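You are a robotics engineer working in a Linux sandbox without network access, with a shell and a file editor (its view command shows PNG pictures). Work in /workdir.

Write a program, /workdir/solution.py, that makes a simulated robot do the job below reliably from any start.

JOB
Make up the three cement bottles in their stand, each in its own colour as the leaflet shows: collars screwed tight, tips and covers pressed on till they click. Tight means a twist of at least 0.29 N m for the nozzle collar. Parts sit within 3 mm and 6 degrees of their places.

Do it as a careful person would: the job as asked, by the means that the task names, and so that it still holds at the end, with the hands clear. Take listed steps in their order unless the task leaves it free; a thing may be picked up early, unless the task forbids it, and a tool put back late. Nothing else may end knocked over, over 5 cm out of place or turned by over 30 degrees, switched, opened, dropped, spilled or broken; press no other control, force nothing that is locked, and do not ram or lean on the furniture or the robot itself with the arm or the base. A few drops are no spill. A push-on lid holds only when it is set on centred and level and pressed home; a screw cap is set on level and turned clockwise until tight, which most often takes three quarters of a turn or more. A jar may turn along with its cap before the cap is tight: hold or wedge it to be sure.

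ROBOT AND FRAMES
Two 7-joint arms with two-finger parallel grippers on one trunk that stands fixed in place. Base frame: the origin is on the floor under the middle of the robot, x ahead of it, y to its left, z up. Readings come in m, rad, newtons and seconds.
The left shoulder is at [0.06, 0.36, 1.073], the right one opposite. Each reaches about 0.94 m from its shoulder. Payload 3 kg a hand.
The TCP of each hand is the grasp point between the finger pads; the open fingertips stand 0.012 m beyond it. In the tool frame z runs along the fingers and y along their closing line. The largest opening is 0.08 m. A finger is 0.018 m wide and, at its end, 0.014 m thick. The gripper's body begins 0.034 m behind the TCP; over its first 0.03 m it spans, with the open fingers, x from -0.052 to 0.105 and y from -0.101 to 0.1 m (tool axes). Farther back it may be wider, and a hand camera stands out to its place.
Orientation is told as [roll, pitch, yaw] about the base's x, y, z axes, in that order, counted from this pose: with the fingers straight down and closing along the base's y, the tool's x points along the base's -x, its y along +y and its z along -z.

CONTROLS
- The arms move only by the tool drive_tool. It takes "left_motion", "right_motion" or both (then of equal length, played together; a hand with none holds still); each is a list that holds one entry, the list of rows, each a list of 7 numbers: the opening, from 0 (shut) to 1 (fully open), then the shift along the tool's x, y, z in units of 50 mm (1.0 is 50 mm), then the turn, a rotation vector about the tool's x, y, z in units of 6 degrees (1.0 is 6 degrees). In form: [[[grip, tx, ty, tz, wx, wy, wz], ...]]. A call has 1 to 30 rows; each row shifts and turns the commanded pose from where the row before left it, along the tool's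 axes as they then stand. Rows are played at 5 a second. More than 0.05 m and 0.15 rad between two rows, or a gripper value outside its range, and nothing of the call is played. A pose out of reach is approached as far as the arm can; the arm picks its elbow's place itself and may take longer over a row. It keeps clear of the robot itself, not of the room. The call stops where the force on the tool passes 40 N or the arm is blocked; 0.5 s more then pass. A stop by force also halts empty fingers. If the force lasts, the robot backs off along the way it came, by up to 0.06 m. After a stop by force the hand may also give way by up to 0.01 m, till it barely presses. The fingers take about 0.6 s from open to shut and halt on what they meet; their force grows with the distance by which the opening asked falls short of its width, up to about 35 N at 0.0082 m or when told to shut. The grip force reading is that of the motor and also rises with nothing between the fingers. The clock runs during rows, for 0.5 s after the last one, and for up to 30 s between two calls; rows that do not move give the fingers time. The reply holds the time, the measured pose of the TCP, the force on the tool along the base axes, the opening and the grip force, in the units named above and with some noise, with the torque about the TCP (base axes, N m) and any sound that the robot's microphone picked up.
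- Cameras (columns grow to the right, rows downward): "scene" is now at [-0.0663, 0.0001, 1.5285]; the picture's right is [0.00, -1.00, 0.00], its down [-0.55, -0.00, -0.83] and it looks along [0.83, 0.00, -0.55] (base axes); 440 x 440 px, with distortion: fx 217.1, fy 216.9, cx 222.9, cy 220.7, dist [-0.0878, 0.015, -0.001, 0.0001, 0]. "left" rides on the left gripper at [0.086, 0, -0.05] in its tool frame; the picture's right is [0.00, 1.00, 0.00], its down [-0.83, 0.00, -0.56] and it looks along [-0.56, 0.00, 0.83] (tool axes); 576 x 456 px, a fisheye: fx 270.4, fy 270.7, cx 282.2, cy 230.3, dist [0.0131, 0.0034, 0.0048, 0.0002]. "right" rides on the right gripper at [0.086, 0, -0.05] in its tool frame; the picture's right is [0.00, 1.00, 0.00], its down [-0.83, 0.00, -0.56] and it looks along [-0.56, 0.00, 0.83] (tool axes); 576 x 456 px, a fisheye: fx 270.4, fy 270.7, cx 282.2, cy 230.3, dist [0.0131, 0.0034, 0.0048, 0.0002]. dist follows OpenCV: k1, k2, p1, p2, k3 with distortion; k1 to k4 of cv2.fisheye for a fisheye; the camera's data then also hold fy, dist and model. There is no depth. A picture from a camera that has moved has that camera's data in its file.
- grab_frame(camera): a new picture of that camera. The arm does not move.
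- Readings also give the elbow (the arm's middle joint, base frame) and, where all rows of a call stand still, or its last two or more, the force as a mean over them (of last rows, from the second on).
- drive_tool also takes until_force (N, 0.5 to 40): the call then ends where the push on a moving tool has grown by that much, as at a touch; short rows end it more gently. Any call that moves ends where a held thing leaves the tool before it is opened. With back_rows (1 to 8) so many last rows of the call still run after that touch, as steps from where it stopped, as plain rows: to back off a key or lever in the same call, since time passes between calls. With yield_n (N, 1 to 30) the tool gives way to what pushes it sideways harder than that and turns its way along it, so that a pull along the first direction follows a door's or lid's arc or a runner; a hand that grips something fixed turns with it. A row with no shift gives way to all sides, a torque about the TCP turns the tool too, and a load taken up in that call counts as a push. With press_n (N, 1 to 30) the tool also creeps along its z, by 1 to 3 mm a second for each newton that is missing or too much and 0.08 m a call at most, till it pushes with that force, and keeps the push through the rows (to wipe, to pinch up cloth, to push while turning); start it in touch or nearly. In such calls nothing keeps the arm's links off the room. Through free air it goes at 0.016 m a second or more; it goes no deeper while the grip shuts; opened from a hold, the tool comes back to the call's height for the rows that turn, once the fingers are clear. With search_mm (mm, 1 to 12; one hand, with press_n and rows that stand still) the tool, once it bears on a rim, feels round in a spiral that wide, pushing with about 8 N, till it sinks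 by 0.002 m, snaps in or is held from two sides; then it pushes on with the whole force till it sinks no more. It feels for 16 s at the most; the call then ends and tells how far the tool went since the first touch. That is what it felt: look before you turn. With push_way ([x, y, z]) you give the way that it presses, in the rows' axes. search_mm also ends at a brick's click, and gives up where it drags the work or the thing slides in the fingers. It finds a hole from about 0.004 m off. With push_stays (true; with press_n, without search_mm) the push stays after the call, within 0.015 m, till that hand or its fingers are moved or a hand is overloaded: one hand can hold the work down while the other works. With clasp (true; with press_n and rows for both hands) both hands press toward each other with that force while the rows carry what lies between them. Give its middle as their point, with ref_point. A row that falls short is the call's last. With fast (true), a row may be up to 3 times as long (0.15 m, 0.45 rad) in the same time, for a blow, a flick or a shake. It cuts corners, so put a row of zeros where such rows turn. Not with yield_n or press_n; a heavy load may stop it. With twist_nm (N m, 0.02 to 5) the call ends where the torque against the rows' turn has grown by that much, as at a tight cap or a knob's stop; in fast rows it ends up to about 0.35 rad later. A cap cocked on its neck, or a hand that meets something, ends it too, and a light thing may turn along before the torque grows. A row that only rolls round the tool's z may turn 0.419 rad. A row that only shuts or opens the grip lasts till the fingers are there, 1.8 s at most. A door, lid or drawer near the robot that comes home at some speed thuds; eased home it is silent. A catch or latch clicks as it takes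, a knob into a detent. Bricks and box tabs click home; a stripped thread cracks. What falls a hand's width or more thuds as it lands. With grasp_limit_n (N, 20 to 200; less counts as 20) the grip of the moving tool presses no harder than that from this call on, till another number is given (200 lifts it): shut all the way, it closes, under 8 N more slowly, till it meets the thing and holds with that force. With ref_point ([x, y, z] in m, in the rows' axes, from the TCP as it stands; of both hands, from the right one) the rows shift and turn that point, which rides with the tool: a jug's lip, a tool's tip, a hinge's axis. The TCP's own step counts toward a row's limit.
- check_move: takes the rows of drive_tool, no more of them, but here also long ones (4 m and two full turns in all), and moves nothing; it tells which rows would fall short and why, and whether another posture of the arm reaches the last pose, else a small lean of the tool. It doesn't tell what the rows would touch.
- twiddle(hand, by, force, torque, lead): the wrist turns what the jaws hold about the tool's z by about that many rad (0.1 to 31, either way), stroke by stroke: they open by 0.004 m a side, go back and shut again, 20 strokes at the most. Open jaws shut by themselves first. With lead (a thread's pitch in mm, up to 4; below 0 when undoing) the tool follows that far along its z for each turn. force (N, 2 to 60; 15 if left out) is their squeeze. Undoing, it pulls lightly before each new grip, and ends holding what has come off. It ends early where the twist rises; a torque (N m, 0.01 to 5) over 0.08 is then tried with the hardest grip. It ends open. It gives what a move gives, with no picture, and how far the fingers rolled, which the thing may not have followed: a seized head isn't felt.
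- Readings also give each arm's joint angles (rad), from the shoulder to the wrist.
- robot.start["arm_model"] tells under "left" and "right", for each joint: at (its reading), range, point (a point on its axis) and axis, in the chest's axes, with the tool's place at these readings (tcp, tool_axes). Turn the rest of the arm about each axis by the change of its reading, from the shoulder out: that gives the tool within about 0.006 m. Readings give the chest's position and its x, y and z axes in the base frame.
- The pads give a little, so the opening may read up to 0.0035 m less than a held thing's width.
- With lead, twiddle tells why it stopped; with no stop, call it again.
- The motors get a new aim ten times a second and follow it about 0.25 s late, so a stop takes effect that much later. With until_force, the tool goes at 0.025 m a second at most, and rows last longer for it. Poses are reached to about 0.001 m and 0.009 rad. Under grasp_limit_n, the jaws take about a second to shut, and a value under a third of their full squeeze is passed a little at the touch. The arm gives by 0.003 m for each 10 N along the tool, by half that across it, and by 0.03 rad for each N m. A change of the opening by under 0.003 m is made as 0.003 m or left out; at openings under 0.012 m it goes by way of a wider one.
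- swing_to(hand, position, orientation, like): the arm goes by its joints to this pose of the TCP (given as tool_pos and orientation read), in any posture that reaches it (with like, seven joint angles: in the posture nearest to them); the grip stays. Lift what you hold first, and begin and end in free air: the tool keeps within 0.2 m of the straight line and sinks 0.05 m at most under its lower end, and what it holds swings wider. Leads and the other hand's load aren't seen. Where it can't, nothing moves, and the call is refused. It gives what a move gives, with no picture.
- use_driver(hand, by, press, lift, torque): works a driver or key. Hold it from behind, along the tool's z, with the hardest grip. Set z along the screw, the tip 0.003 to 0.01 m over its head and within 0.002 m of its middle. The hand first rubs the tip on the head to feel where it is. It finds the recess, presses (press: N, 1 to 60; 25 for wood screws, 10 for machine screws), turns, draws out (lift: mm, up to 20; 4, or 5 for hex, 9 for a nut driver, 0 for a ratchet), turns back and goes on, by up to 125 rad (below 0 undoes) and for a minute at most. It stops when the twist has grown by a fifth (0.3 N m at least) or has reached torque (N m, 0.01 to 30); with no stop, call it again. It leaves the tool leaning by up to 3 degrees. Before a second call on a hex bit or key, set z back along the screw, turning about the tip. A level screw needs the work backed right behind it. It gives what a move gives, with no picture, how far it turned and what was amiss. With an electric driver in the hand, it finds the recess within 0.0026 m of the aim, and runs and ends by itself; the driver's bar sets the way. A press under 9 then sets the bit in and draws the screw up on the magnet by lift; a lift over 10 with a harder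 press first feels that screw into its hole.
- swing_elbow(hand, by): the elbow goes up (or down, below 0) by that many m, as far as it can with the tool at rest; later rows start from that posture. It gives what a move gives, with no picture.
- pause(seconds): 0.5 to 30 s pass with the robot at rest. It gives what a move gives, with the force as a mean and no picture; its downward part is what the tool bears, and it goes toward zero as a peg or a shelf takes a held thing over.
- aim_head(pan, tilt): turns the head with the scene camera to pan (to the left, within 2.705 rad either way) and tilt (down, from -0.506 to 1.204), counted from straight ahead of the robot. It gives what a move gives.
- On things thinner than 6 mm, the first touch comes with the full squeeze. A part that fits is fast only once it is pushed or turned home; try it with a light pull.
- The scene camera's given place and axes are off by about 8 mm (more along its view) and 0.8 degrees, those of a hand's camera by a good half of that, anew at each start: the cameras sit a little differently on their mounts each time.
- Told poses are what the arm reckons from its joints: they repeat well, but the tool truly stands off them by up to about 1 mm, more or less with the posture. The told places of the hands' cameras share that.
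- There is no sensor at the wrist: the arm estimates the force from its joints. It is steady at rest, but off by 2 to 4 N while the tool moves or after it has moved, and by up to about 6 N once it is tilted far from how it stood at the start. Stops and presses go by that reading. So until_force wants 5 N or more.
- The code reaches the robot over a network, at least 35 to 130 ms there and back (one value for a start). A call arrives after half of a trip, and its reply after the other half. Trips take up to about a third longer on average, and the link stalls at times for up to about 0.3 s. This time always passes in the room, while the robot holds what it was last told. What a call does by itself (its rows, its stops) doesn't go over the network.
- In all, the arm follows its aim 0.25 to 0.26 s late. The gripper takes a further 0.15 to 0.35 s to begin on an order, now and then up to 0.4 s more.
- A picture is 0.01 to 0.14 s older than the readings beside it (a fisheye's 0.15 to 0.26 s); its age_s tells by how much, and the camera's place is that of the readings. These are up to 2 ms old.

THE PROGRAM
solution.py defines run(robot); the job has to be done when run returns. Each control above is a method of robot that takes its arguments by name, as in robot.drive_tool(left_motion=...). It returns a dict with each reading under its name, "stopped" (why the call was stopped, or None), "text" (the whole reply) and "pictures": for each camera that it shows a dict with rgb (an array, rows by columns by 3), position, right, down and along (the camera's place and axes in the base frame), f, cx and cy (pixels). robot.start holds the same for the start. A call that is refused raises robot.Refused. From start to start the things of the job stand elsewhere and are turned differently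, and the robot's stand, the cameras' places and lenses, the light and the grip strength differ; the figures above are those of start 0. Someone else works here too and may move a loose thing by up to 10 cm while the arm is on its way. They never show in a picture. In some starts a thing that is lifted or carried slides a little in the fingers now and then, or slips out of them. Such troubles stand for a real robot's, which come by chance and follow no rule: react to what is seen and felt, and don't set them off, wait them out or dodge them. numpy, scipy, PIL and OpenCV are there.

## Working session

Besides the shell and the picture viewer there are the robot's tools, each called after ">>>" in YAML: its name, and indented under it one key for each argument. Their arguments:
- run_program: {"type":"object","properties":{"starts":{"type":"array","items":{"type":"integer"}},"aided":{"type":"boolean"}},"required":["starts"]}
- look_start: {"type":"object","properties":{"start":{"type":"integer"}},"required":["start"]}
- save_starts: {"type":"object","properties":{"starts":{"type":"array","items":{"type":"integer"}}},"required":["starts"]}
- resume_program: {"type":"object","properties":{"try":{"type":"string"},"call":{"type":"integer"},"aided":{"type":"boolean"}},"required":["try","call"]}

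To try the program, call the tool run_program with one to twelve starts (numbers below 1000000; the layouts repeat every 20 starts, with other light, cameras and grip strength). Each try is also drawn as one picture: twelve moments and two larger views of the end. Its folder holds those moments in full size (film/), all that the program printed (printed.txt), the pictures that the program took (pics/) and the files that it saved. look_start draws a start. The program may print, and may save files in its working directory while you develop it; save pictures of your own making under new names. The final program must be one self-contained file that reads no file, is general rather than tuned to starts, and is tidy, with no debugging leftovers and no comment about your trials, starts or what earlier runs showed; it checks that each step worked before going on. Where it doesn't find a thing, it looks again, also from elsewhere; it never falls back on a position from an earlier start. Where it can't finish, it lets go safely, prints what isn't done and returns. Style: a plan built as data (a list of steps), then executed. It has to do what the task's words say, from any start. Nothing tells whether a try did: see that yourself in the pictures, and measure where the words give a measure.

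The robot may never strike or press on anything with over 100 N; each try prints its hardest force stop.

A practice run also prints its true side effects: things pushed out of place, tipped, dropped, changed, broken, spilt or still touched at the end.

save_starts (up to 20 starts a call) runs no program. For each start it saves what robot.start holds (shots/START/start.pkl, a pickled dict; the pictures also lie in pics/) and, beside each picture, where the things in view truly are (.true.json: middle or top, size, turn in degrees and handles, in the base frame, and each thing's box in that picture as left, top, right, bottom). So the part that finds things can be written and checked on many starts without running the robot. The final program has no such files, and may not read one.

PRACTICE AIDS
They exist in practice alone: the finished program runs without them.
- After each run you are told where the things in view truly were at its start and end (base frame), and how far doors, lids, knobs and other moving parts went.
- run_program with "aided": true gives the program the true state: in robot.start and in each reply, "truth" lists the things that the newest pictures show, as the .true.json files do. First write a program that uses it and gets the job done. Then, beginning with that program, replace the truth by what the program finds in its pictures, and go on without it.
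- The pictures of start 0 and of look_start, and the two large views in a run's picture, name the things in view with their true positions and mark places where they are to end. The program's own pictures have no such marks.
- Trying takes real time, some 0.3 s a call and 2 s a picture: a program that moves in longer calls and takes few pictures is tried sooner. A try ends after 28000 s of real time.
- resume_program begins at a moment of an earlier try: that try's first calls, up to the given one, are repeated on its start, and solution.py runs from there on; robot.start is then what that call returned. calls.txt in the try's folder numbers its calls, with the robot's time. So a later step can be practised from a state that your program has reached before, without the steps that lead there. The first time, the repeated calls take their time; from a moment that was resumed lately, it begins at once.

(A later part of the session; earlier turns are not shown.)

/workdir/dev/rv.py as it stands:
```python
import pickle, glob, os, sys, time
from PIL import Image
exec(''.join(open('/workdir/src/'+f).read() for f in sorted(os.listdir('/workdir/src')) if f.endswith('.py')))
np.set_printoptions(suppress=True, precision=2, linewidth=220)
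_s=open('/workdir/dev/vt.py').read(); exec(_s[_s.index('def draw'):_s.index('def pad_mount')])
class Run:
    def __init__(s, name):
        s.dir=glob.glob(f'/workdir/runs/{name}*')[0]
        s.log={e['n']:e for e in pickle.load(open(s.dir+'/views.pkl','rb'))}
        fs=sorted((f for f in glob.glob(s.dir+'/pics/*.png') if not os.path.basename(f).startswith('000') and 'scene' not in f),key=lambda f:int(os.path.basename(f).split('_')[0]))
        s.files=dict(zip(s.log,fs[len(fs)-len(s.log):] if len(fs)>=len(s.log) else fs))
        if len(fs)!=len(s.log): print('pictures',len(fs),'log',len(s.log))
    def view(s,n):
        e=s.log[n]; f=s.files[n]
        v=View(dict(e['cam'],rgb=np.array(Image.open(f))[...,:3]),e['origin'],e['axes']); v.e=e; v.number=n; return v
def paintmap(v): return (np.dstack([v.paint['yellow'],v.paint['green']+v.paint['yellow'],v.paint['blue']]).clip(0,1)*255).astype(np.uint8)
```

View /workdir/runs/054_start2108/film.png

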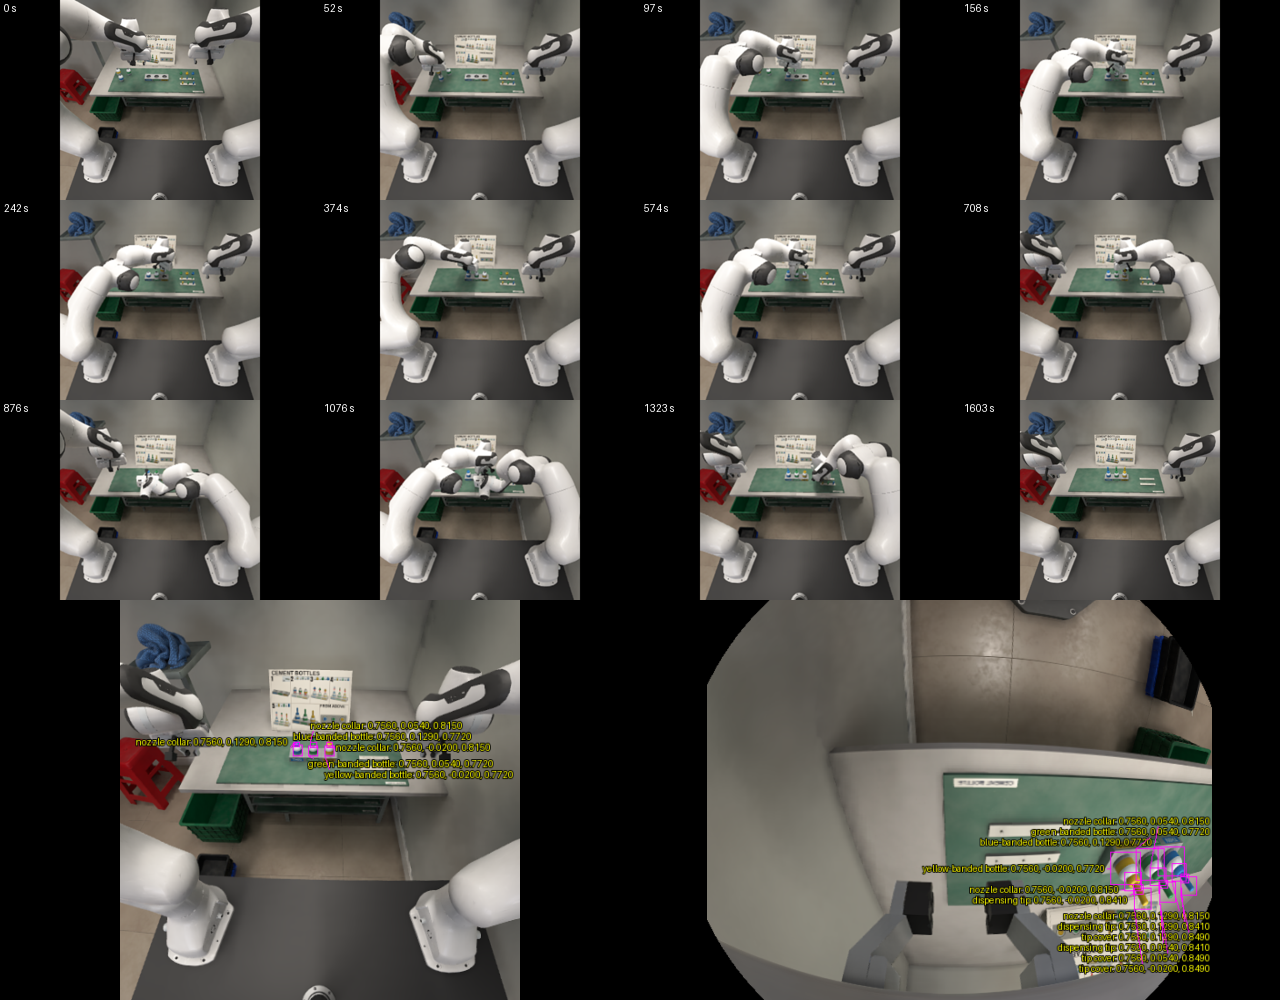

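```bash
cd /workdir && ls runs/054_start2108/pics | grep png | wc -l; ls runs/054_start2108/pics | grep png | tr '\n' ' ' | cut -c1-3000; echo; cat /tmp/v3.py; awk '{print $1,$2,$4}' runs/054_start2108/calls.txt | awk '$3=="grab_frame"{printf "%s:%s ",$1,$2}' | cut -c1-3500
```

```text
150
000_left.png 000_right.png 000_scene.png 003_left.png 007_right.png 010_left.png 014_left.png 022_right.png 026_right.png 035_left.png 038_left.png 044_left.png 048_left.png 054_left.png 070_left.png 073_left.png 095_left.png 098_left.png 1005_right.png 1009_right.png 1032_right.png 1035_right.png 1044_right.png 1048_right.png 1056_right.png 105_left.png 1076_right.png 1079_right.png 1087_right.png 108_left.png 1091_right.png 1099_right.png 1112_right.png 1116_right.png 1140_right.png 1143_right.png 1152_right.png 1155_right.png 1165_right.png 1178_right.png 1181_right.png 119_left.png 1203_right.png 1206_right.png 1220_right.png 1223_right.png 1228_right.png 1239_right.png 1242_right.png 1268_right.png 1271_right.png 1279_right.png 1282_right.png 1291_right.png 1306_right.png 1310_right.png 1332_right.png 1335_right.png 1349_left.png 1352_left.png 1361_left.png 136_left.png 1372_left.png 1375_left.png 1399_left.png 1402_left.png 140_left.png 160_left.png 163_left.png 171_left.png 174_left.png 184_left.png 202_left.png 205_left.png 243_left.png 246_left.png 264_left.png 267_left.png 282_right.png 286_right.png 294_right.png 309_right.png 314_right.png 326_right.png 330_right.png 343_left.png 346_left.png 361_left.png 364_left.png 376_left.png 379_left.png 391_left.png 394_left.png 405_left.png 409_left.png 419_left.png 422_left.png 436_right.png 439_right.png 448_right.png 462_right.png 466_right.png 481_right.png 484_right.png 497_left.png 500_left.png 514_left.png 518_left.png 529_left.png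 532_left.png 544_left.png 547_left.png 558_left.png 561_left.png 573_left.png 576_left.png 591_right.png 594_right.png 602_right.png 615_right.png 618_right.png 633_right.png 636_right.png 647_left.png 650_left.png 665_left.png 668_left.png 679_left.png 682_left.png 692_left.png 695_left.png 706_left.png 709_left.png 721_left.png 724_left.png 735_right.png 738_right.png 763_left.png 806_right.png 809_right.png 812_right.png 835_left.png 873_right.png 876_right.png 879_right.png 903_left.png 962_right.png 978_right.png 982_right.png 990_right.png 

exec(open('/workdir/dev/rv.py').read())
rows=[]
for a in sys.argv[1:]:
    name,nn=a.split(':'); r=Run(name)
    ims=[np.array(Image.open(r.files[int(n)]))[...,:3] for n in nn.split(',')]
    rows.append(np.hstack(ims))
Image.fromarray(np.vstack(rows)).save('/tmp/v1.png')
3:3.1 6:6.2 9:9.6 12:12.2 19:21.8 22:24.4 29:38.3 32:41.7 37:51.3 40:53.7 45:58.9 58:74.4 61:76.8 79:97.4 82:99.8 88:106.6 91:109.0 100:117.5 115:135.8 118:138.2 136:158.6 139:161.0 146:170.7 149:173.0 158:181.4 174:202.1 177:205.3 211:242.2 214:244.8 231:264.2 234:266.8 247:286.6 251:291.1 259:299.1 273:316.8 277:320.7 289:334.0 292:336.4 304:356.2 307:358.6 321:377.8 324:382.4 335:397.2 338:401.9 349:416.9 352:421.5 363:436.3 366:440.9 376:454.9 379:459.4 392:481.0 395:483.6 403:491.3 417:508.2 421:512.1 435:528.5 438:531.0 450:547.5 453:550.7 467:569.6 470:574.2 481:589.3 484:593.8 495:608.3 498:612.9 509:627.8 512:632.4 523:647.4 526:652.0 540:674.0 543:676.4 551:684.2 564:700.7 567:703.1 581:718.2 584:720.6 595:737.4 598:739.7 612:758.2 615:762.8 626:777.9 629:782.5 638:795.8 641:800.4 652:815.5 655:820.0 666:835.0 669:839.6 680:858.3 683:860.7 707:891.3 749:932.6 752:935.5 755:938.0 778:964.3 815:1001.2 818:1003.9 821:1006.5 844:1033.1 902:1090.0 918:1116.8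 922:1120.5 930:1127.9 944:1145.8 948:1151.1 971:1175.6 974:1178.2 983:1190.7 986:1193.1 994:1200.7 1014:1226.3 1017:1229.0 1025:1241.6 1029:1245.4 1037:1252.8 1049:1268.3 1053:1272.2 1077:1296.7 1080:1299.1 1089:1311.6 1092:1314.0 1101:1323.5 1114:1338.7 1117:1341.1 1139:1363.6 1142:1366.1 1156:1384.8 1159:1387.2 1164:1392.0 1174:1406.0 1177:1408.4 1203:1437.3 1206:1439.7 1214:1452.9 1217:1455.5 1226:1464.6 1240:1482.6 1244:1486.4 1266:1512.5 1269:1515.1 1283:1537.6 1286:1540.1 1294:1548.8 1305:1563.2 1308:1565.7 1332:1593.0 1335:1595.4 
```

```bash
cd /workdir && python3 - <<'E'
from PIL import Image, ImageDraw
import numpy as np
d='runs/054_start2108/pics/'
names=['184_left','202_left','205_left','243_left','246_left','264_left','1056_right','1076_right','1079_right','1087_right','1091_right','1099_right']
W,H=432,342
im=Image.new('RGB',(W*3,H*4))
for i,n in enumerate(names):
    p=Image.open(d+n+'.png').convert('RGB').resize((W,H)); ImageDraw.Draw(p).text((4,4),n,fill='yellow'); im.paste(p,(W*(i%3),H*(i//3)))
im.save('/tmp/v1.png')
E
sed -n 158,214p runs/054_start2108/calls.txt | tr '\n' ';' | cut -c1-2000; echo; sed -n 1037,1052p runs/054_start2108/calls.txt | tr '\n' ';'
```

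```text
158 181.4 s grab_frame;159 184.0 s drive_tool;160 184.9 s drive_tool;161 185.7 s drive_tool;162 186.5 s drive_tool;163 187.3 s drive_tool;164 188.2 s drive_tool;165 189.9 s drive_tool;166 191.7 s drive_tool;167 193.3 s drive_tool;168 195.6 s drive_tool;169 197.2 s drive_tool;170 198.6 s drive_tool;171 199.7 s drive_tool;172 200.9 s drive_tool;173 202.0 s pause;174 202.1 s grab_frame;175 204.0 s drive_tool;176 205.1 s pause;177 205.3 s grab_frame;178 206.6 s drive_tool;179 207.5 s drive_tool;180 208.5 s drive_tool;181 209.3 s drive_tool;182 210.1 s drive_tool;183 211.0 s drive_tool;184 211.8 s drive_tool;185 213.9 s drive_tool;186 215.2 s drive_tool;187 216.1 s drive_tool;188 216.9 s drive_tool;189 217.7 s drive_tool;190 218.6 s drive_tool;191 219.5 s drive_tool;192 221.8 s drive_tool;193 223.0 s drive_tool;194 223.9 s drive_tool;195 224.8 s drive_tool;196 225.6 s drive_tool;197 226.4 s drive_tool;198 227.3 s drive_tool;199 229.2 s drive_tool;200 230.5 s drive_tool;201 231.3 s drive_tool;202 232.1 s drive_tool;203 233.1 s drive_tool;204 234.0 s drive_tool;205 234.8 s drive_tool;206 236.8 s drive_tool;207 238.3 s drive_tool;208 239.9 s drive_tool;209 241.0 s drive_tool;210 242.1 s pause;211 242.2 s grab_frame;212 243.6 s drive_tool;213 244.7 s pause;214 244.8 s grab_frame;

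1037 1252.8 s grab_frame;1038 1255.5 s drive_tool;1039 1256.3 s drive_tool;1040 1257.1 s drive_tool;1041 1258.0 s drive_tool;1042 1259.2 s drive_tool;1043 1261.0 s drive_tool;1044 1262.7 s drive_tool;1045 1264.3 s drive_tool;1046 1265.7 s drive_tool;1047 1267.1 s drive_tool;1048 1268.2 s pause;1049 1268.3 s grab_frame;1050 1270.0 s swing_to;1051 1271.0 s drive_tool;1052 1272.1 s pause;
```

View /tmp/v1.png

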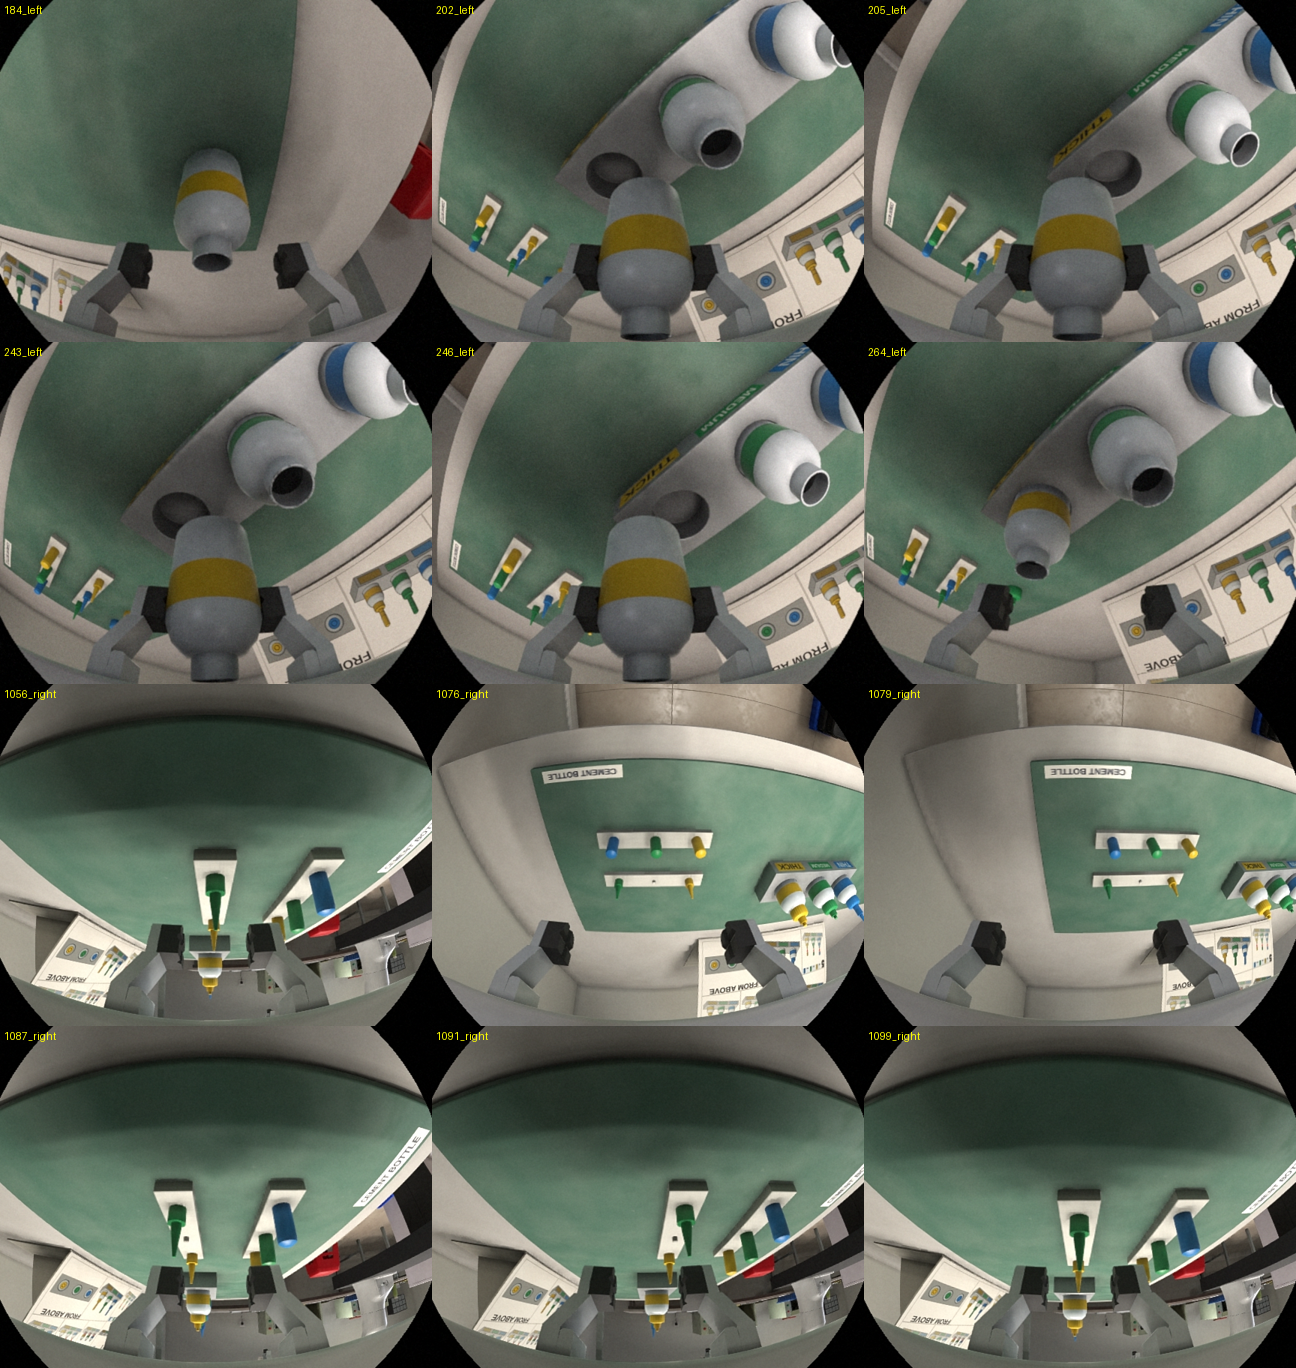

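>>> run_program:
  starts: [4000,4101,4202,4303,4404,4505,4607,4716,5026,5133,5248,5351]
  aided: false

```text
start 4000: the program ran to its end; ended at 1417 s after 1219 calls; force stops 0; side effects: none; picture: runs/055_start4000/film.png
truly, at the start (base frame, m): blue-banded bottle middle [0.72, 0.385, 0.766], turned -90.0 degrees; green-banded bottle middle [0.81, 0.33, 0.766], turned -90.0 degrees; yellow-banded bottle middle [0.81, 0.435, 0.766], turned -90.0 degrees; nozzle collar middle [0.83, -0.305, 0.743], turned -90.0 degrees; dispensing tip middle [0.75, -0.235, 0.752], turned -90.0 degrees; tip cover middle [0.68, -0.285, 0.75], turned -90.0 degrees; nozzle collar middle [0.83, -0.185, 0.743], turned -90.0 degrees; dispensing tip middle [0.75, -0.285, 0.752], turned -90.0 degrees; tip cover middle [0.68, -0.235, 0.75], turned -90.0 degrees; nozzle collar middle [0.83, -0.245, 0.743], turned -90.0 degrees; dispensing tip middle [0.75, -0.185, 0.752], turned -90.0 degrees; tip cover middle [0.68, -0.185, 0.75], turned -90.0 degrees; bottle stand middle [0.755, 0.055, 0.742], turned -90.0 degrees; cement bottle board middle [0.75, 0.055, 0.73], turned -90.0 degrees
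truly, at the end (base frame, m): blue-banded bottle middle [0.757, 0.13, 0.772], turned -98.0 degrees; green-banded bottle middle [0.757, 0.054, 0.772], turned 179.0 degrees; yellow-banded bottle middle [0.757, -0.02, 0.772], turned -120.0 degrees; nozzle collar middle [0.757, 0.13, 0.815], turned -144.0 degrees; dispensing tip middle [0.757, 0.13, 0.841], turned -150.0 degrees; tip cover middle [0.757, 0.13, 0.849], turned -150.0 degrees; nozzle collar middle [0.757, 0.054, 0.815], turned -105.0 degrees; dispensing tip middle [0.757, 0.054, 0.84], turned -151.0 degrees; tip cover middle [0.757, 0.054, 0.849], turned -151.0 degrees; nozzle collar middle [0.757, -0.02, 0.815], turned -59.0 degrees; dispensing tip middle [0.757, -0.02, 0.84], turned -133.0 degrees; tip cover middle [0.757, -0.02, 0.849], turned -90.0 degrees
The blue collar took a twist of about 0.46 N m.
The green collar took a twist of about 0.58 N m.
The yellow collar took a twist of about 0.45 N m.
All three bottles are made up.

start 4101: the program ran to its end; ended at 1418 s after 1239 calls; force stops 0; side effects: none; picture: runs/055_start4101/film.png
truly, at the start (base frame, m): blue-banded bottle middle [0.72, 0.385, 0.766], turned -90.0 degrees; green-banded bottle middle [0.81, 0.33, 0.766], turned -90.0 degrees; yellow-banded bottle middle [0.81, 0.435, 0.766], turned -90.0 degrees; nozzle collar middle [0.83, -0.305, 0.743], turned -90.0 degrees; dispensing tip middle [0.75, -0.235, 0.752], turned -90.0 degrees; tip cover middle [0.68, -0.285, 0.75], turned -90.0 degrees; nozzle collar middle [0.83, -0.185, 0.743], turned -90.0 degrees; dispensing tip middle [0.75, -0.285, 0.752], turned -90.0 degrees; tip cover middle [0.68, -0.235, 0.75], turned -90.0 degrees; nozzle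 collar middle [0.83, -0.245, 0.743], turned -90.0 degrees; dispensing tip middle [0.75, -0.185, 0.752], turned -90.0 degrees; tip cover middle [0.68, -0.185, 0.75], turned -90.0 degrees; bottle stand middle [0.755, 0.055, 0.742], turned -90.0 degrees; cement bottle board middle [0.75, 0.055, 0.73], turned -90.0 degrees
truly, at the end (base frame, m): blue-banded bottle middle [0.757, 0.129, 0.772], turned -97.0 degrees; green-banded bottle middle [0.757, 0.053, 0.772], turned -102.0 degrees; yellow-banded bottle middle [0.757, -0.02, 0.772], turned -130.0 degrees; nozzle collar middle [0.757, 0.129, 0.815], turned -143.0 degrees; dispensing tip middle [0.757, 0.129, 0.841], turned -143.0 degrees; tip cover middle [0.757, 0.129, 0.849], turned -150.0 degrees; nozzle collar middle [0.757, 0.053, 0.815], turned -27.0 degrees; dispensing tip middle [0.757, 0.053, 0.84], turned -151.0 degrees; tip cover middle [0.757, 0.053, 0.849], turned -150.0 degrees; nozzle collar middle [0.757, -0.02, 0.815], turned -70.0 degrees; dispensing tip middle [0.757, -0.02, 0.84], turned -149.0 degrees; tip cover middle [0.757, -0.02, 0.849], turned -90.0 degrees
The blue collar took a twist of about 0.46 N m.
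The green collar took a twist of about 0.49 N m.
The yellow collar took a twist of about 0.60 N m.
press the green tip on: the right hand fell short of its aim
All three bottles are made up.

start 4202: the program ran to its end; ended at 1410 s after 1226 calls; force stops 0; side effects: none; picture: runs/055_start4202/film.png
truly, at the start (base frame, m): blue-banded bottle middle [0.72, 0.385, 0.766], turned -90.0 degrees; green-banded bottle middle [0.81, 0.33, 0.766], turned -90.0 degrees; yellow-banded bottle middle [0.81, 0.435, 0.766], turned -90.0 degrees; nozzle collar middle [0.83, -0.305, 0.743], turned -90.0 degrees; dispensing tip middle [0.75, -0.235, 0.752], turned -90.0 degrees; tip cover middle [0.68, -0.285, 0.75], turned -90.0 degrees; nozzle collar middle [0.83, -0.185, 0.743], turned -90.0 degrees; dispensing tip middle [0.75, -0.285, 0.752], turned -90.0 degrees; tip cover middle [0.68, -0.235, 0.75], turned -90.0 degrees; nozzle collar middle [0.83, -0.245, 0.743], turned -90.0 degrees; dispensing tip middle [0.75, -0.185, 0.752], turned -90.0 degrees; tip cover middle [0.68, -0.185, 0.75], turned -90.0 degrees; bottle stand middle [0.755, 0.055, 0.742], turned -90.0 degrees; cement bottle board middle [0.75, 0.055, 0.73], turned -90.0 degrees
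truly, at the end (base frame, m): blue-banded bottle middle [0.756, 0.129, 0.772], turned -88.0 degrees; green-banded bottle middle [0.756, 0.054, 0.772], turned -104.0 degrees; yellow-banded bottle middle [0.756, -0.02, 0.772], turned -132.0 degrees; nozzle collar middle [0.756, 0.129, 0.815], turned -147.0 degrees; dispensing tip middle [0.756, 0.129, 0.84], turned -137.0 degrees; tip cover middle [0.756, 0.129, 0.849], turned -150.0 degrees; nozzle collar middle [0.756, 0.054, 0.815], turned -29.0 degrees; dispensing tip middle [0.756, 0.054, 0.84], turned -151.0 degrees; tip cover middle [0.756, 0.054, 0.849], turned -150.0 degrees; nozzle collar middle [0.756, -0.02, 0.815], turned -79.0 degrees; dispensing tip middle [0.756, -0.02, 0.841], turned -119.0 degrees; tip cover middle [0.756, -0.021, 0.849], turned -75.0 degrees
The blue collar took a twist of about 0.47 N m.
The green collar took a twist of about 0.51 N m.
The yellow collar took a twist of about 0.44 N m.
All three bottles are made up.

start 4303: the program ran to its end; ended at 1480 s after 1294 calls; force stops 0; side effects: none; picture: runs/055_start4303/film.png
truly, at the start (base frame, m): blue-banded bottle middle [0.72, 0.385, 0.766], turned -90.0 degrees; green-banded bottle middle [0.81, 0.33, 0.766], turned -90.0 degrees; yellow-banded bottle middle [0.81, 0.435, 0.766], turned -90.0 degrees; nozzle collar middle [0.83, -0.305, 0.743], turned -90.0 degrees; dispensing tip middle [0.75, -0.235, 0.752], turned -90.0 degrees; tip cover middle [0.68, -0.285, 0.75], turned -90.0 degrees; nozzle collar middle [0.83, -0.185, 0.743], turned -90.0 degrees; dispensing tip middle [0.75, -0.285, 0.752], turned -90.0 degrees; tip cover middle [0.68, -0.235, 0.75], turned -90.0 degrees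; nozzle collar middle [0.83, -0.245, 0.743], turned -90.0 degrees; dispensing tip middle [0.75, -0.185, 0.752], turned -90.0 degrees; tip cover middle [0.68, -0.185, 0.75], turned -90.0 degrees; bottle stand middle [0.755, 0.055, 0.742], turned -90.0 degrees; cement bottle board middle [0.75, 0.055, 0.73], turned -90.0 degrees
truly, at the end (base frame, m): blue-banded bottle middle [0.757, 0.128, 0.772], turned -103.0 degrees; green-banded bottle middle [0.757, 0.054, 0.772], turned -105.0 degrees; yellow-banded bottle middle [0.756, -0.02, 0.772], turned -132.0 degrees; nozzle collar middle [0.757, 0.128, 0.815], turned -169.0 degrees; dispensing tip middle [0.757, 0.128, 0.84], turned -127.0 degrees; tip cover middle [0.757, 0.128, 0.849], turned -150.0 degrees; nozzle collar middle [0.757, 0.054, 0.815], turned -30.0 degrees; dispensing tip middle [0.757, 0.054, 0.84], turned -140.0 degrees; tip cover middle [0.757, 0.054, 0.849], turned -151.0 degrees; nozzle collar middle [0.756, -0.02, 0.815], turned -72.0 degrees; dispensing tip middle [0.756, -0.02, 0.84], turned -30.0 degrees; tip cover middle [0.756, -0.021, 0.849], turned -75.0 degrees
The blue collar took a twist of about 0.51 N m.
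The green collar took a twist of about 0.51 N m.
The yellow collar took a twist of about 0.60 N m.
All three bottles are made up.

start 4404: the program ran to its end; ended at 1536 s after 1324 calls; force stops 0; side effects: none; picture: runs/055_start4404/film.png
truly, at the start (base frame, m): blue-banded bottle middle [0.72, 0.385, 0.766], turned -90.0 degrees; green-banded bottle middle [0.81, 0.33, 0.766], turned -90.0 degrees; yellow-banded bottle middle [0.81, 0.435, 0.766], turned -90.0 degrees; nozzle collar middle [0.83, -0.305, 0.743], turned -90.0 degrees; dispensing tip middle [0.75, -0.235, 0.752], turned -90.0 degrees; tip cover middle [0.68, -0.285, 0.75], turned -90.0 degrees; nozzle collar middle [0.83, -0.185, 0.743], turned -90.0 degrees; dispensing tip middle [0.75, -0.285, 0.752], turned -90.0 degrees; tip cover middle [0.68, -0.235, 0.75], turned -90.0 degrees; nozzle collar middle [0.83, -0.245, 0.743], turned -90.0 degrees; dispensing tip middle [0.75, -0.185, 0.752], turned -90.0 degrees; tip cover middle [0.68, -0.185, 0.75], turned -90.0 degrees; bottle stand middle [0.755, 0.055, 0.742], turned -90.0 degrees; cement bottle board middle [0.75, 0.055, 0.73], turned -90.0 degrees
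truly, at the end (base frame, m): blue-banded bottle middle [0.757, 0.129, 0.772], turned -104.0 degrees; green-banded bottle middle [0.756, 0.054, 0.772], turned 179.0 degrees; yellow-banded bottle middle [0.756, -0.02, 0.772], turned -153.0 degrees; nozzle collar middle [0.757, 0.129, 0.815], turned -150.0 degrees; dispensing tip middle [0.757, 0.129, 0.841], turned -152.0 degrees; tip cover middle [0.757, 0.129, 0.849], turned -151.0 degrees; nozzle collar middle [0.756, 0.054, 0.815], turned -107.0 degrees; dispensing tip middle [0.756, 0.054, 0.84], turned -46.0 degrees; tip cover middle [0.756, 0.054, 0.849], turned -150.0 degrees; nozzle collar middle [0.756, -0.02, 0.815], turned -67.0 degrees; dispensing tip middle [0.756, -0.02, 0.84], turned -75.0 degrees; tip cover middle [0.756, -0.02, 0.849], turned -75.0 degrees
The blue collar took a twist of about 0.51 N m.
The green collar took a twist of about 0.50 N m.
The yellow collar took a twist of about 0.54 N m.
press the green tip on: the green tip is not between the fingers
All three bottles are made up.

start 4505: the program ran to its end; ended at 1668 s after 1441 calls; force stops 0; side effects: none; picture: runs/055_start4505/film.png
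truly, at the start (base frame, m): blue-banded bottle middle [0.72, 0.385, 0.766], turned -90.0 degrees; green-banded bottle middle [0.81, 0.33, 0.766], turned -90.0 degrees; yellow-banded bottle middle [0.81, 0.435, 0.766], turned -90.0 degrees; nozzle collar middle [0.83, -0.305, 0.743], turned -90.0 degrees; dispensing tip middle [0.75, -0.235, 0.752], turned -90.0 degrees; tip cover middle [0.68, -0.285, 0.75], turned -90.0 degrees; nozzle collar middle [0.83, -0.185, 0.743], turned -90.0 degrees; dispensing tip middle [0.75, -0.285, 0.752], turned -90.0 degrees; tip cover middle [0.68, -0.235, 0.75], turned -90.0 degrees; nozzle collar middle [0.83, -0.245, 0.743], turned -90.0 degrees; dispensing tip middle [0.75, -0.185, 0.752], turned -90.0 degrees; tip cover middle [0.68, -0.185, 0.75], turned -90.0 degrees; bottle stand middle [0.755, 0.055, 0.742], turned -90.0 degrees; cement bottle board middle [0.75, 0.055, 0.73], turned -90.0 degrees
truly, at the end (base frame, m): blue-banded bottle middle [0.757, 0.128, 0.772], turned -106.0 degrees; green-banded bottle middle [0.757, 0.053, 0.772], turned -104.0 degrees; yellow-banded bottle middle [0.756, -0.02, 0.772], turned -129.0 degrees; nozzle collar middle [0.757, 0.128, 0.815], turned -165.0 degrees; dispensing tip middle [0.757, 0.128, 0.84], turned -137.0 degrees; tip cover middle [0.757, 0.128, 0.849], turned 67.0 degrees; nozzle collar middle [0.757, 0.053, 0.815], turned -62.0 degrees; dispensing tip middle [0.757, 0.053, 0.841], turned -163.0 degrees; tip cover middle [0.757, 0.053, 0.849], turned -151.0 degrees; nozzle collar middle [0.756, -0.02, 0.815], turned -54.0 degrees; dispensing tip middle [0.756, -0.02, 0.84], turned -173.0 degrees; tip cover middle [0.756, -0.02, 0.849], turned -75.0 degrees
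The blue collar took a twist of about 0.52 N m.
The green collar took a twist of about 0.57 N m.
The yellow collar took a twist of about 0.49 N m.
press the blue cover on: the blue cover is not between the fingers
All three bottles are made up.

start 4607: the program ran to its end; ended at 1410 s after 1228 calls; force stops 0; side effects: none; picture: runs/055_start4607/film.png
truly, at the start (base frame, m): blue-banded bottle middle [0.72, 0.385, 0.766], turned -90.0 degrees; green-banded bottle middle [0.81, 0.33, 0.766], turned -90.0 degrees; yellow-banded bottle middle [0.81, 0.435, 0.766], turned -90.0 degrees; nozzle collar middle [0.83, -0.305, 0.743], turned -90.0 degrees; dispensing tip middle [0.75, -0.235, 0.752], turned -90.0 degrees; tip cover middle [0.68, -0.285, 0.75], turned -90.0 degrees; nozzle collar middle [0.83, -0.185, 0.743], turned -90.0 degrees; dispensing tip middle [0.75, -0.285, 0.752], turned -90.0 degrees; tip cover middle [0.68, -0.235, 0.75], turned -90.0 degrees; nozzle collar middle [0.83, -0.245, 0.743], turned -90.0 degrees; dispensing tip middle [0.75, -0.185, 0.752], turned -90.0 degrees; tip cover middle [0.68, -0.185, 0.75], turned -90.0 degrees; bottle stand middle [0.755, 0.055, 0.742], turned -90.0 degrees; cement bottle board middle [0.75, 0.055, 0.73], turned -90.0 degrees
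truly, at the end (base frame, m): blue-banded bottle middle [0.757, 0.129, 0.772], turned -103.0 degrees; green-banded bottle middle [0.757, 0.054, 0.772], turned -103.0 degrees; yellow-banded bottle middle [0.756, -0.02, 0.772], turned -131.0 degrees; nozzle collar middle [0.757, 0.129, 0.815], turned -147.0 degrees; dispensing tip middle [0.757, 0.129, 0.841], turned -150.0 degrees; tip cover middle [0.757, 0.129, 0.849], turned -150.0 degrees; nozzle collar middle [0.757, 0.054, 0.815], turned -28.0 degrees; dispensing tip middle [0.757, 0.054, 0.84], turned -150.0 degrees; tip cover middle [0.757, 0.054, 0.849], turned -151.0 degrees; nozzle collar middle [0.756, -0.02, 0.815], turned -40.0 degrees; dispensing tip middle [0.756, -0.02, 0.84], turned -120.0 degrees; tip cover middle [0.757, -0.02, 0.849], turned -75.0 degrees
The blue collar took a twist of about 0.47 N m.
The green collar took a twist of about 0.53 N m.
The yellow collar took a twist of about 0.57 N m.
All three bottles are made up.

start 4716: the program ran to its end; ended at 1443 s after 1213 calls; force stops 0; side effects: none; picture: runs/055_start4716/film.png
truly, at the start (base frame, m): blue-banded bottle middle [0.72, 0.385, 0.766], turned -90.0 degrees; green-banded bottle middle [0.81, 0.33, 0.766], turned -90.0 degrees; yellow-banded bottle middle [0.81, 0.435, 0.766], turned -90.0 degrees; nozzle collar middle [0.83, -0.305, 0.743], turned -90.0 degrees; dispensing tip middle [0.75, -0.235, 0.752], turned -90.0 degrees; tip cover middle [0.68, -0.285, 0.75], turned -90.0 degrees; nozzle collar middle [0.83, -0.185, 0.743], turned -90.0 degrees; dispensing tip middle [0.75, -0.285, 0.752], turned -90.0 degrees; tip cover middle [0.68, -0.235, 0.75], turned -90.0 degrees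; nozzle collar middle [0.83, -0.245, 0.743], turned -90.0 degrees; dispensing tip middle [0.75, -0.185, 0.752], turned -90.0 degrees; tip cover middle [0.68, -0.185, 0.75], turned -90.0 degrees; bottle stand middle [0.755, 0.055, 0.742], turned -90.0 degrees; cement bottle board middle [0.75, 0.055, 0.73], turned -90.0 degrees
truly, at the end (base frame, m): blue-banded bottle middle [0.758, 0.129, 0.772], turned -104.0 degrees; green-banded bottle middle [0.758, 0.054, 0.772], turned -105.0 degrees; yellow-banded bottle middle [0.758, -0.02, 0.772], turned -132.0 degrees; nozzle collar middle [0.758, 0.129, 0.815], turned -150.0 degrees; dispensing tip middle [0.758, 0.129, 0.84], turned -150.0 degrees; tip cover middle [0.758, 0.129, 0.849], turned -151.0 degrees; nozzle collar middle [0.758, 0.054, 0.815], turned -45.0 degrees; dispensing tip middle [0.758, 0.054, 0.84], turned -134.0 degrees; tip cover middle [0.758, 0.054, 0.849], turned -150.0 degrees; nozzle collar middle [0.758, -0.02, 0.815], turned -78.0 degrees; dispensing tip middle [0.758, -0.02, 0.841], turned -105.0 degrees; tip cover middle [0.758, -0.02, 0.849], turned -75.0 degrees
The blue collar took a twist of about 0.55 N m.
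The green collar took a twist of about 0.51 N m.
The yellow collar took a twist of about 0.52 N m.
All three bottles are made up.

start 5026: the program ran to its end; ended at 1421 s after 1199 calls; force stops 0; side effects: none; picture: runs/055_start5026/film.png
truly, at the start (base frame, m): blue-banded bottle middle [0.72, 0.385, 0.766], turned -90.0 degrees; green-banded bottle middle [0.81, 0.33, 0.766], turned -90.0 degrees; yellow-banded bottle middle [0.81, 0.435, 0.766], turned -90.0 degrees; nozzle collar middle [0.83, -0.305, 0.743], turned -90.0 degrees; dispensing tip middle [0.75, -0.235, 0.752], turned -90.0 degrees; tip cover middle [0.68, -0.285, 0.75], turned -90.0 degrees; nozzle collar middle [0.83, -0.185, 0.743], turned -90.0 degrees; dispensing tip middle [0.75, -0.285, 0.752], turned -90.0 degrees; tip cover middle [0.68, -0.235, 0.75], turned -90.0 degrees; nozzle collar middle [0.83, -0.245, 0.743], turned -90.0 degrees; dispensing tip middle [0.75, -0.185, 0.752], turned -90.0 degrees; tip cover middle [0.68, -0.185, 0.75], turned -90.0 degrees; bottle stand middle [0.755, 0.055, 0.742], turned -90.0 degrees; cement bottle board middle [0.75, 0.055, 0.73], turned -90.0 degrees
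truly, at the end (base frame, m): blue-banded bottle middle [0.757, 0.129, 0.772], turned -99.0 degrees; green-banded bottle middle [0.756, 0.054, 0.772], turned -179.0 degrees; yellow-banded bottle middle [0.756, -0.021, 0.772], turned -131.0 degrees; nozzle collar middle [0.757, 0.129, 0.815], turned -144.0 degrees; dispensing tip middle [0.757, 0.129, 0.841], turned -150.0 degrees; tip cover middle [0.757, 0.129, 0.849], turned -150.0 degrees; nozzle collar middle [0.756, 0.054, 0.815], turned -105.0 degrees; dispensing tip middle [0.757, 0.054, 0.84], turned -134.0 degrees; tip cover middle [0.757, 0.054, 0.849], turned -150.0 degrees; nozzle collar middle [0.756, -0.021, 0.815], turned -41.0 degrees; dispensing tip middle [0.757, -0.021, 0.841], turned -36.0 degrees; tip cover middle [0.757, -0.021, 0.849], turned -75.0 degrees
The blue collar took a twist of about 0.42 N m.
The green collar took a twist of about 0.50 N m.
The yellow collar took a twist of about 0.56 N m.
All three bottles are made up.

start 5133: the program ran to its end; ended at 1428 s after 1249 calls; force stops 0; side effects: none; picture: runs/055_start5133/film.png
truly, at the start (base frame, m): blue-banded bottle middle [0.72, 0.385, 0.766], turned -90.0 degrees; green-banded bottle middle [0.81, 0.33, 0.766], turned -90.0 degrees; yellow-banded bottle middle [0.81, 0.435, 0.766], turned -90.0 degrees; nozzle collar middle [0.83, -0.305, 0.743], turned -90.0 degrees; dispensing tip middle [0.75, -0.235, 0.752], turned -90.0 degrees; tip cover middle [0.68, -0.285, 0.75], turned -90.0 degrees; nozzle collar middle [0.83, -0.185, 0.743], turned -90.0 degrees; dispensing tip middle [0.75, -0.285, 0.752], turned -90.0 degrees; tip cover middle [0.68, -0.235, 0.75], turned -90.0 degrees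; nozzle collar middle [0.83, -0.245, 0.743], turned -90.0 degrees; dispensing tip middle [0.75, -0.185, 0.752], turned -90.0 degrees; tip cover middle [0.68, -0.185, 0.75], turned -90.0 degrees; bottle stand middle [0.755, 0.055, 0.742], turned -90.0 degrees; cement bottle board middle [0.75, 0.055, 0.73], turned -90.0 degrees
truly, at the end (base frame, m): blue-banded bottle middle [0.757, 0.129, 0.772], turned -104.0 degrees; green-banded bottle middle [0.757, 0.053, 0.772], turned -103.0 degrees; yellow-banded bottle middle [0.756, -0.021, 0.772], turned -132.0 degrees; nozzle collar middle [0.757, 0.129, 0.815], turned -73.0 degrees; dispensing tip middle [0.757, 0.129, 0.84], turned -136.0 degrees; tip cover middle [0.757, 0.129, 0.849], turned -135.0 degrees; nozzle collar middle [0.757, 0.053, 0.815], turned -42.0 degrees; dispensing tip middle [0.757, 0.054, 0.841], turned -150.0 degrees; tip cover middle [0.757, 0.054, 0.849], turned -150.0 degrees; nozzle collar middle [0.756, -0.021, 0.815], turned -42.0 degrees; dispensing tip middle [0.756, -0.021, 0.84], turned -149.0 degrees; tip cover middle [0.756, -0.021, 0.849], turned -90.0 degrees
The blue collar took a twist of about 0.55 N m.
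The green collar took a twist of about 0.58 N m.
The yellow collar took a twist of about 0.54 N m.
All three bottles are made up.

start 5248: the program ran to its end; ended at 1442 s after 1257 calls; force stops 0; side effects: none; picture: runs/055_start5248/film.png
truly, at the start (base frame, m): blue-banded bottle middle [0.72, 0.385, 0.766], turned -90.0 degrees; green-banded bottle middle [0.81, 0.33, 0.766], turned -90.0 degrees; yellow-banded bottle middle [0.81, 0.435, 0.766], turned -90.0 degrees; nozzle collar middle [0.83, -0.305, 0.743], turned -90.0 degrees; dispensing tip middle [0.75, -0.235, 0.752], turned -90.0 degrees; tip cover middle [0.68, -0.285, 0.75], turned -90.0 degrees; nozzle collar middle [0.83, -0.185, 0.743], turned -90.0 degrees; dispensing tip middle [0.75, -0.285, 0.752], turned -90.0 degrees; tip cover middle [0.68, -0.235, 0.75], turned -90.0 degrees; nozzle collar middle [0.83, -0.245, 0.743], turned -90.0 degrees; dispensing tip middle [0.75, -0.185, 0.752], turned -90.0 degrees; tip cover middle [0.68, -0.185, 0.75], turned -90.0 degrees; bottle stand middle [0.755, 0.055, 0.742], turned -90.0 degrees; cement bottle board middle [0.75, 0.055, 0.73], turned -90.0 degrees
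truly, at the end (base frame, m): blue-banded bottle middle [0.756, 0.129, 0.772], turned -101.0 degrees; green-banded bottle middle [0.757, 0.054, 0.772], turned -103.0 degrees; yellow-banded bottle middle [0.756, -0.02, 0.772], turned -132.0 degrees; nozzle collar middle [0.756, 0.129, 0.815], turned -147.0 degrees; dispensing tip middle [0.756, 0.129, 0.84], turned -150.0 degrees; tip cover middle [0.756, 0.129, 0.849], turned -150.0 degrees; nozzle collar middle [0.757, 0.054, 0.815], turned -28.0 degrees; dispensing tip middle [0.757, 0.054, 0.841], turned -150.0 degrees; tip cover middle [0.757, 0.054, 0.849], turned -151.0 degrees; nozzle collar middle [0.756, -0.02, 0.815], turned -72.0 degrees; dispensing tip middle [0.756, -0.02, 0.84], turned -135.0 degrees; tip cover middle [0.756, -0.02, 0.849], turned -90.0 degrees
The blue collar took a twist of about 0.53 N m.
The green collar took a twist of about 0.47 N m.
The yellow collar took a twist of about 0.54 N m.
All three bottles are made up.

start 5351: the program ran to its end; ended at 1408 s after 1230 calls; force stops 0; side effects: none; picture: runs/055_start5351/film.png
truly, at the start (base frame, m): blue-banded bottle middle [0.72, 0.385, 0.766], turned -90.0 degrees; green-banded bottle middle [0.81, 0.33, 0.766], turned -90.0 degrees; yellow-banded bottle middle [0.81, 0.435, 0.766], turned -90.0 degrees; nozzle collar middle [0.83, -0.305, 0.743], turned -90.0 degrees; dispensing tip middle [0.75, -0.235, 0.752], turned -90.0 degrees; tip cover middle [0.68, -0.285, 0.75], turned -90.0 degrees; nozzle collar middle [0.83, -0.185, 0.743], turned -90.0 degrees; dispensing tip middle [0.75, -0.285, 0.752], turned -90.0 degrees; tip cover middle [0.68, -0.235, 0.75], turned -90.0 degrees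; nozzle collar middle [0.83, -0.245, 0.743], turned -90.0 degrees; dispensing tip middle [0.75, -0.185, 0.752], turned -90.0 degrees; tip cover middle [0.68, -0.185, 0.75], turned -90.0 degrees; bottle stand middle [0.755, 0.055, 0.742], turned -90.0 degrees; cement bottle board middle [0.75, 0.055, 0.73], turned -90.0 degrees
truly, at the end (base frame, m): blue-banded bottle middle [0.757, 0.129, 0.772], turned -100.0 degrees; green-banded bottle middle [0.756, 0.054, 0.772], turned -98.0 degrees; yellow-banded bottle middle [0.756, -0.02, 0.772], turned -130.0 degrees; nozzle collar middle [0.757, 0.129, 0.815], turned -145.0 degrees; dispensing tip middle [0.757, 0.129, 0.84], turned -151.0 degrees; tip cover middle [0.757, 0.129, 0.849], turned -150.0 degrees; nozzle collar middle [0.756, 0.054, 0.815], turned -39.0 degrees; dispensing tip middle [0.756, 0.054, 0.84], turned -151.0 degrees; tip cover middle [0.756, 0.054, 0.849], turned -150.0 degrees; nozzle collar middle [0.756, -0.02, 0.815], turned -41.0 degrees; dispensing tip middle [0.756, -0.02, 0.84], turned -118.0 degrees; tip cover middle [0.756, -0.02, 0.849], turned -75.0 degrees
The blue collar took a twist of about 0.52 N m.
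The green collar took a twist of about 0.58 N m.
The yellow collar took a twist of about 0.56 N m.
All three bottles are made up.
```

```bash
cd /workdir && cat dev/rv.py | head -50; ls runs/055_start4716/film runs/055_start4716 | head -40; for s in 4404 4505; do ls runs/055_start$s/pics | grep png | sort -n | tail -62 | tr '\n' ' '; echo; done; cat start0/pics/000_scene.true.json 2>/dev/null | head -c 1500; ls shots | head
```

```text
import pickle, glob, os, sys, time
from PIL import Image
exec(''.join(open('/workdir/src/'+f).read() for f in sorted(os.listdir('/workdir/src')) if f.endswith('.py')))
np.set_printoptions(suppress=True, precision=2, linewidth=220)
_s=open('/workdir/dev/vt.py').read(); exec(_s[_s.index('def draw'):_s.index('def pad_mount')])
class Run:
    def __init__(s, name):
        s.dir=glob.glob(f'/workdir/runs/{name}*')[0]
        s.log={e['n']:e for e in pickle.load(open(s.dir+'/views.pkl','rb'))}
        fs=sorted((f for f in glob.glob(s.dir+'/pics/*.png') if not os.path.basename(f).startswith('000') and 'scene' not in f),key=lambda f:int(os.path.basename(f).split('_')[0]))
        s.files=dict(zip(s.log,fs[len(fs)-len(s.log):] if len(fs)>=len(s.log) else fs))
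        if len(fs)!=len(s.log): print('pictures',len(fs),'log',len(s.log))
    def view(s,n):
        e=s.log[n]; f=s.files[n]
        v=View(dict(e['cam'],rgb=np.array(Image.open(f))[...,:3]),e['origin'],e['axes']); v.e=e; v.number=n; return v
def paintmap(v): return (np.dstack([v.paint['yellow'],v.paint['green']+v.paint['yellow'],v.paint['blue']]).clip(0,1)*255).astype(np.uint8)
runs/055_start4716:
calls.txt
film
film.png
pics
printed.txt
solution.py

runs/055_start4716/film:
00_0s.png
01_60s.png
02_95s.png
03_154s.png
04_241s.png
05_336s.png
06_520s.png
07_678s.png
08_837s.png
09_1029s.png
10_1202s.png
11_1443s.png
691_left.png 740_right.png 743_right.png 746_right.png 769_left.png 812_right.png 815_right.png 818_right.png 837_left.png 882_right.png 899_right.png 903_right.png 911_right.png 925_right.png 929_right.png 955_right.png 958_right.png 966_right.png 969_right.png 974_right.png 996_right.png 999_right.png 1003_right.png 1006_right.png 1019_right.png 1052_left.png 1055_left.png 1069_right.png 1072_right.png 1081_right.png 1094_right.png 1097_right.png 1122_right.png 1125_right.png 1132_right.png 1135_right.png 1140_right.png 1150_right.png 1153_right.png 1178_right.png 1181_right.png 1194_right.png 1197_right.png 1202_right.png 1217_right.png 1220_right.png 1245_right.png 1248_right.png 1255_right.png 1258_right.png 1267_right.png 1282_right.png 1286_right.png 1311_right.png 1314_right.png 1329_left.png 1332_left.png 1341_left.png 1353_left.png 1356_left.png 1380_left.png 1383_left.png 
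860_right.png 863_right.png 866_right.png 890_left.png 952_right.png 968_right.png 973_right.png 978_right.png 992_right.png 995_right.png 1017_right.png 1020_right.png 1028_right.png 1031_right.png 1037_right.png 1051_right.png 1055_right.png 1071_right.png 1075_right.png 1086_right.png 1089_right.png 1097_right.png 1111_right.png 1114_right.png 1137_right.png 1140_right.png 1148_right.png 1151_right.png 1159_right.png 1178_right.png 1182_right.png 1189_right.png 1192_right.png 1206_right.png 1238_left.png 1241_left.png 1256_right.png 1259_right.png 1272_right.png 1308_left.png 1313_left.png 1326_right.png 1329_right.png 1337_right.png 1351_right.png 1354_right.png 1375_right.png 1379_right.png 1387_right.png 1390_right.png 1396_right.png 1407_right.png 1411_right.png 1436_right.png 1439_right.png 1455_left.png 1458_left.png 1463_left.png 1472_left.png 1475_left.png 1500_left.png 1503_left.png 
0
1
10
11
12
13
14
15
16
17
```

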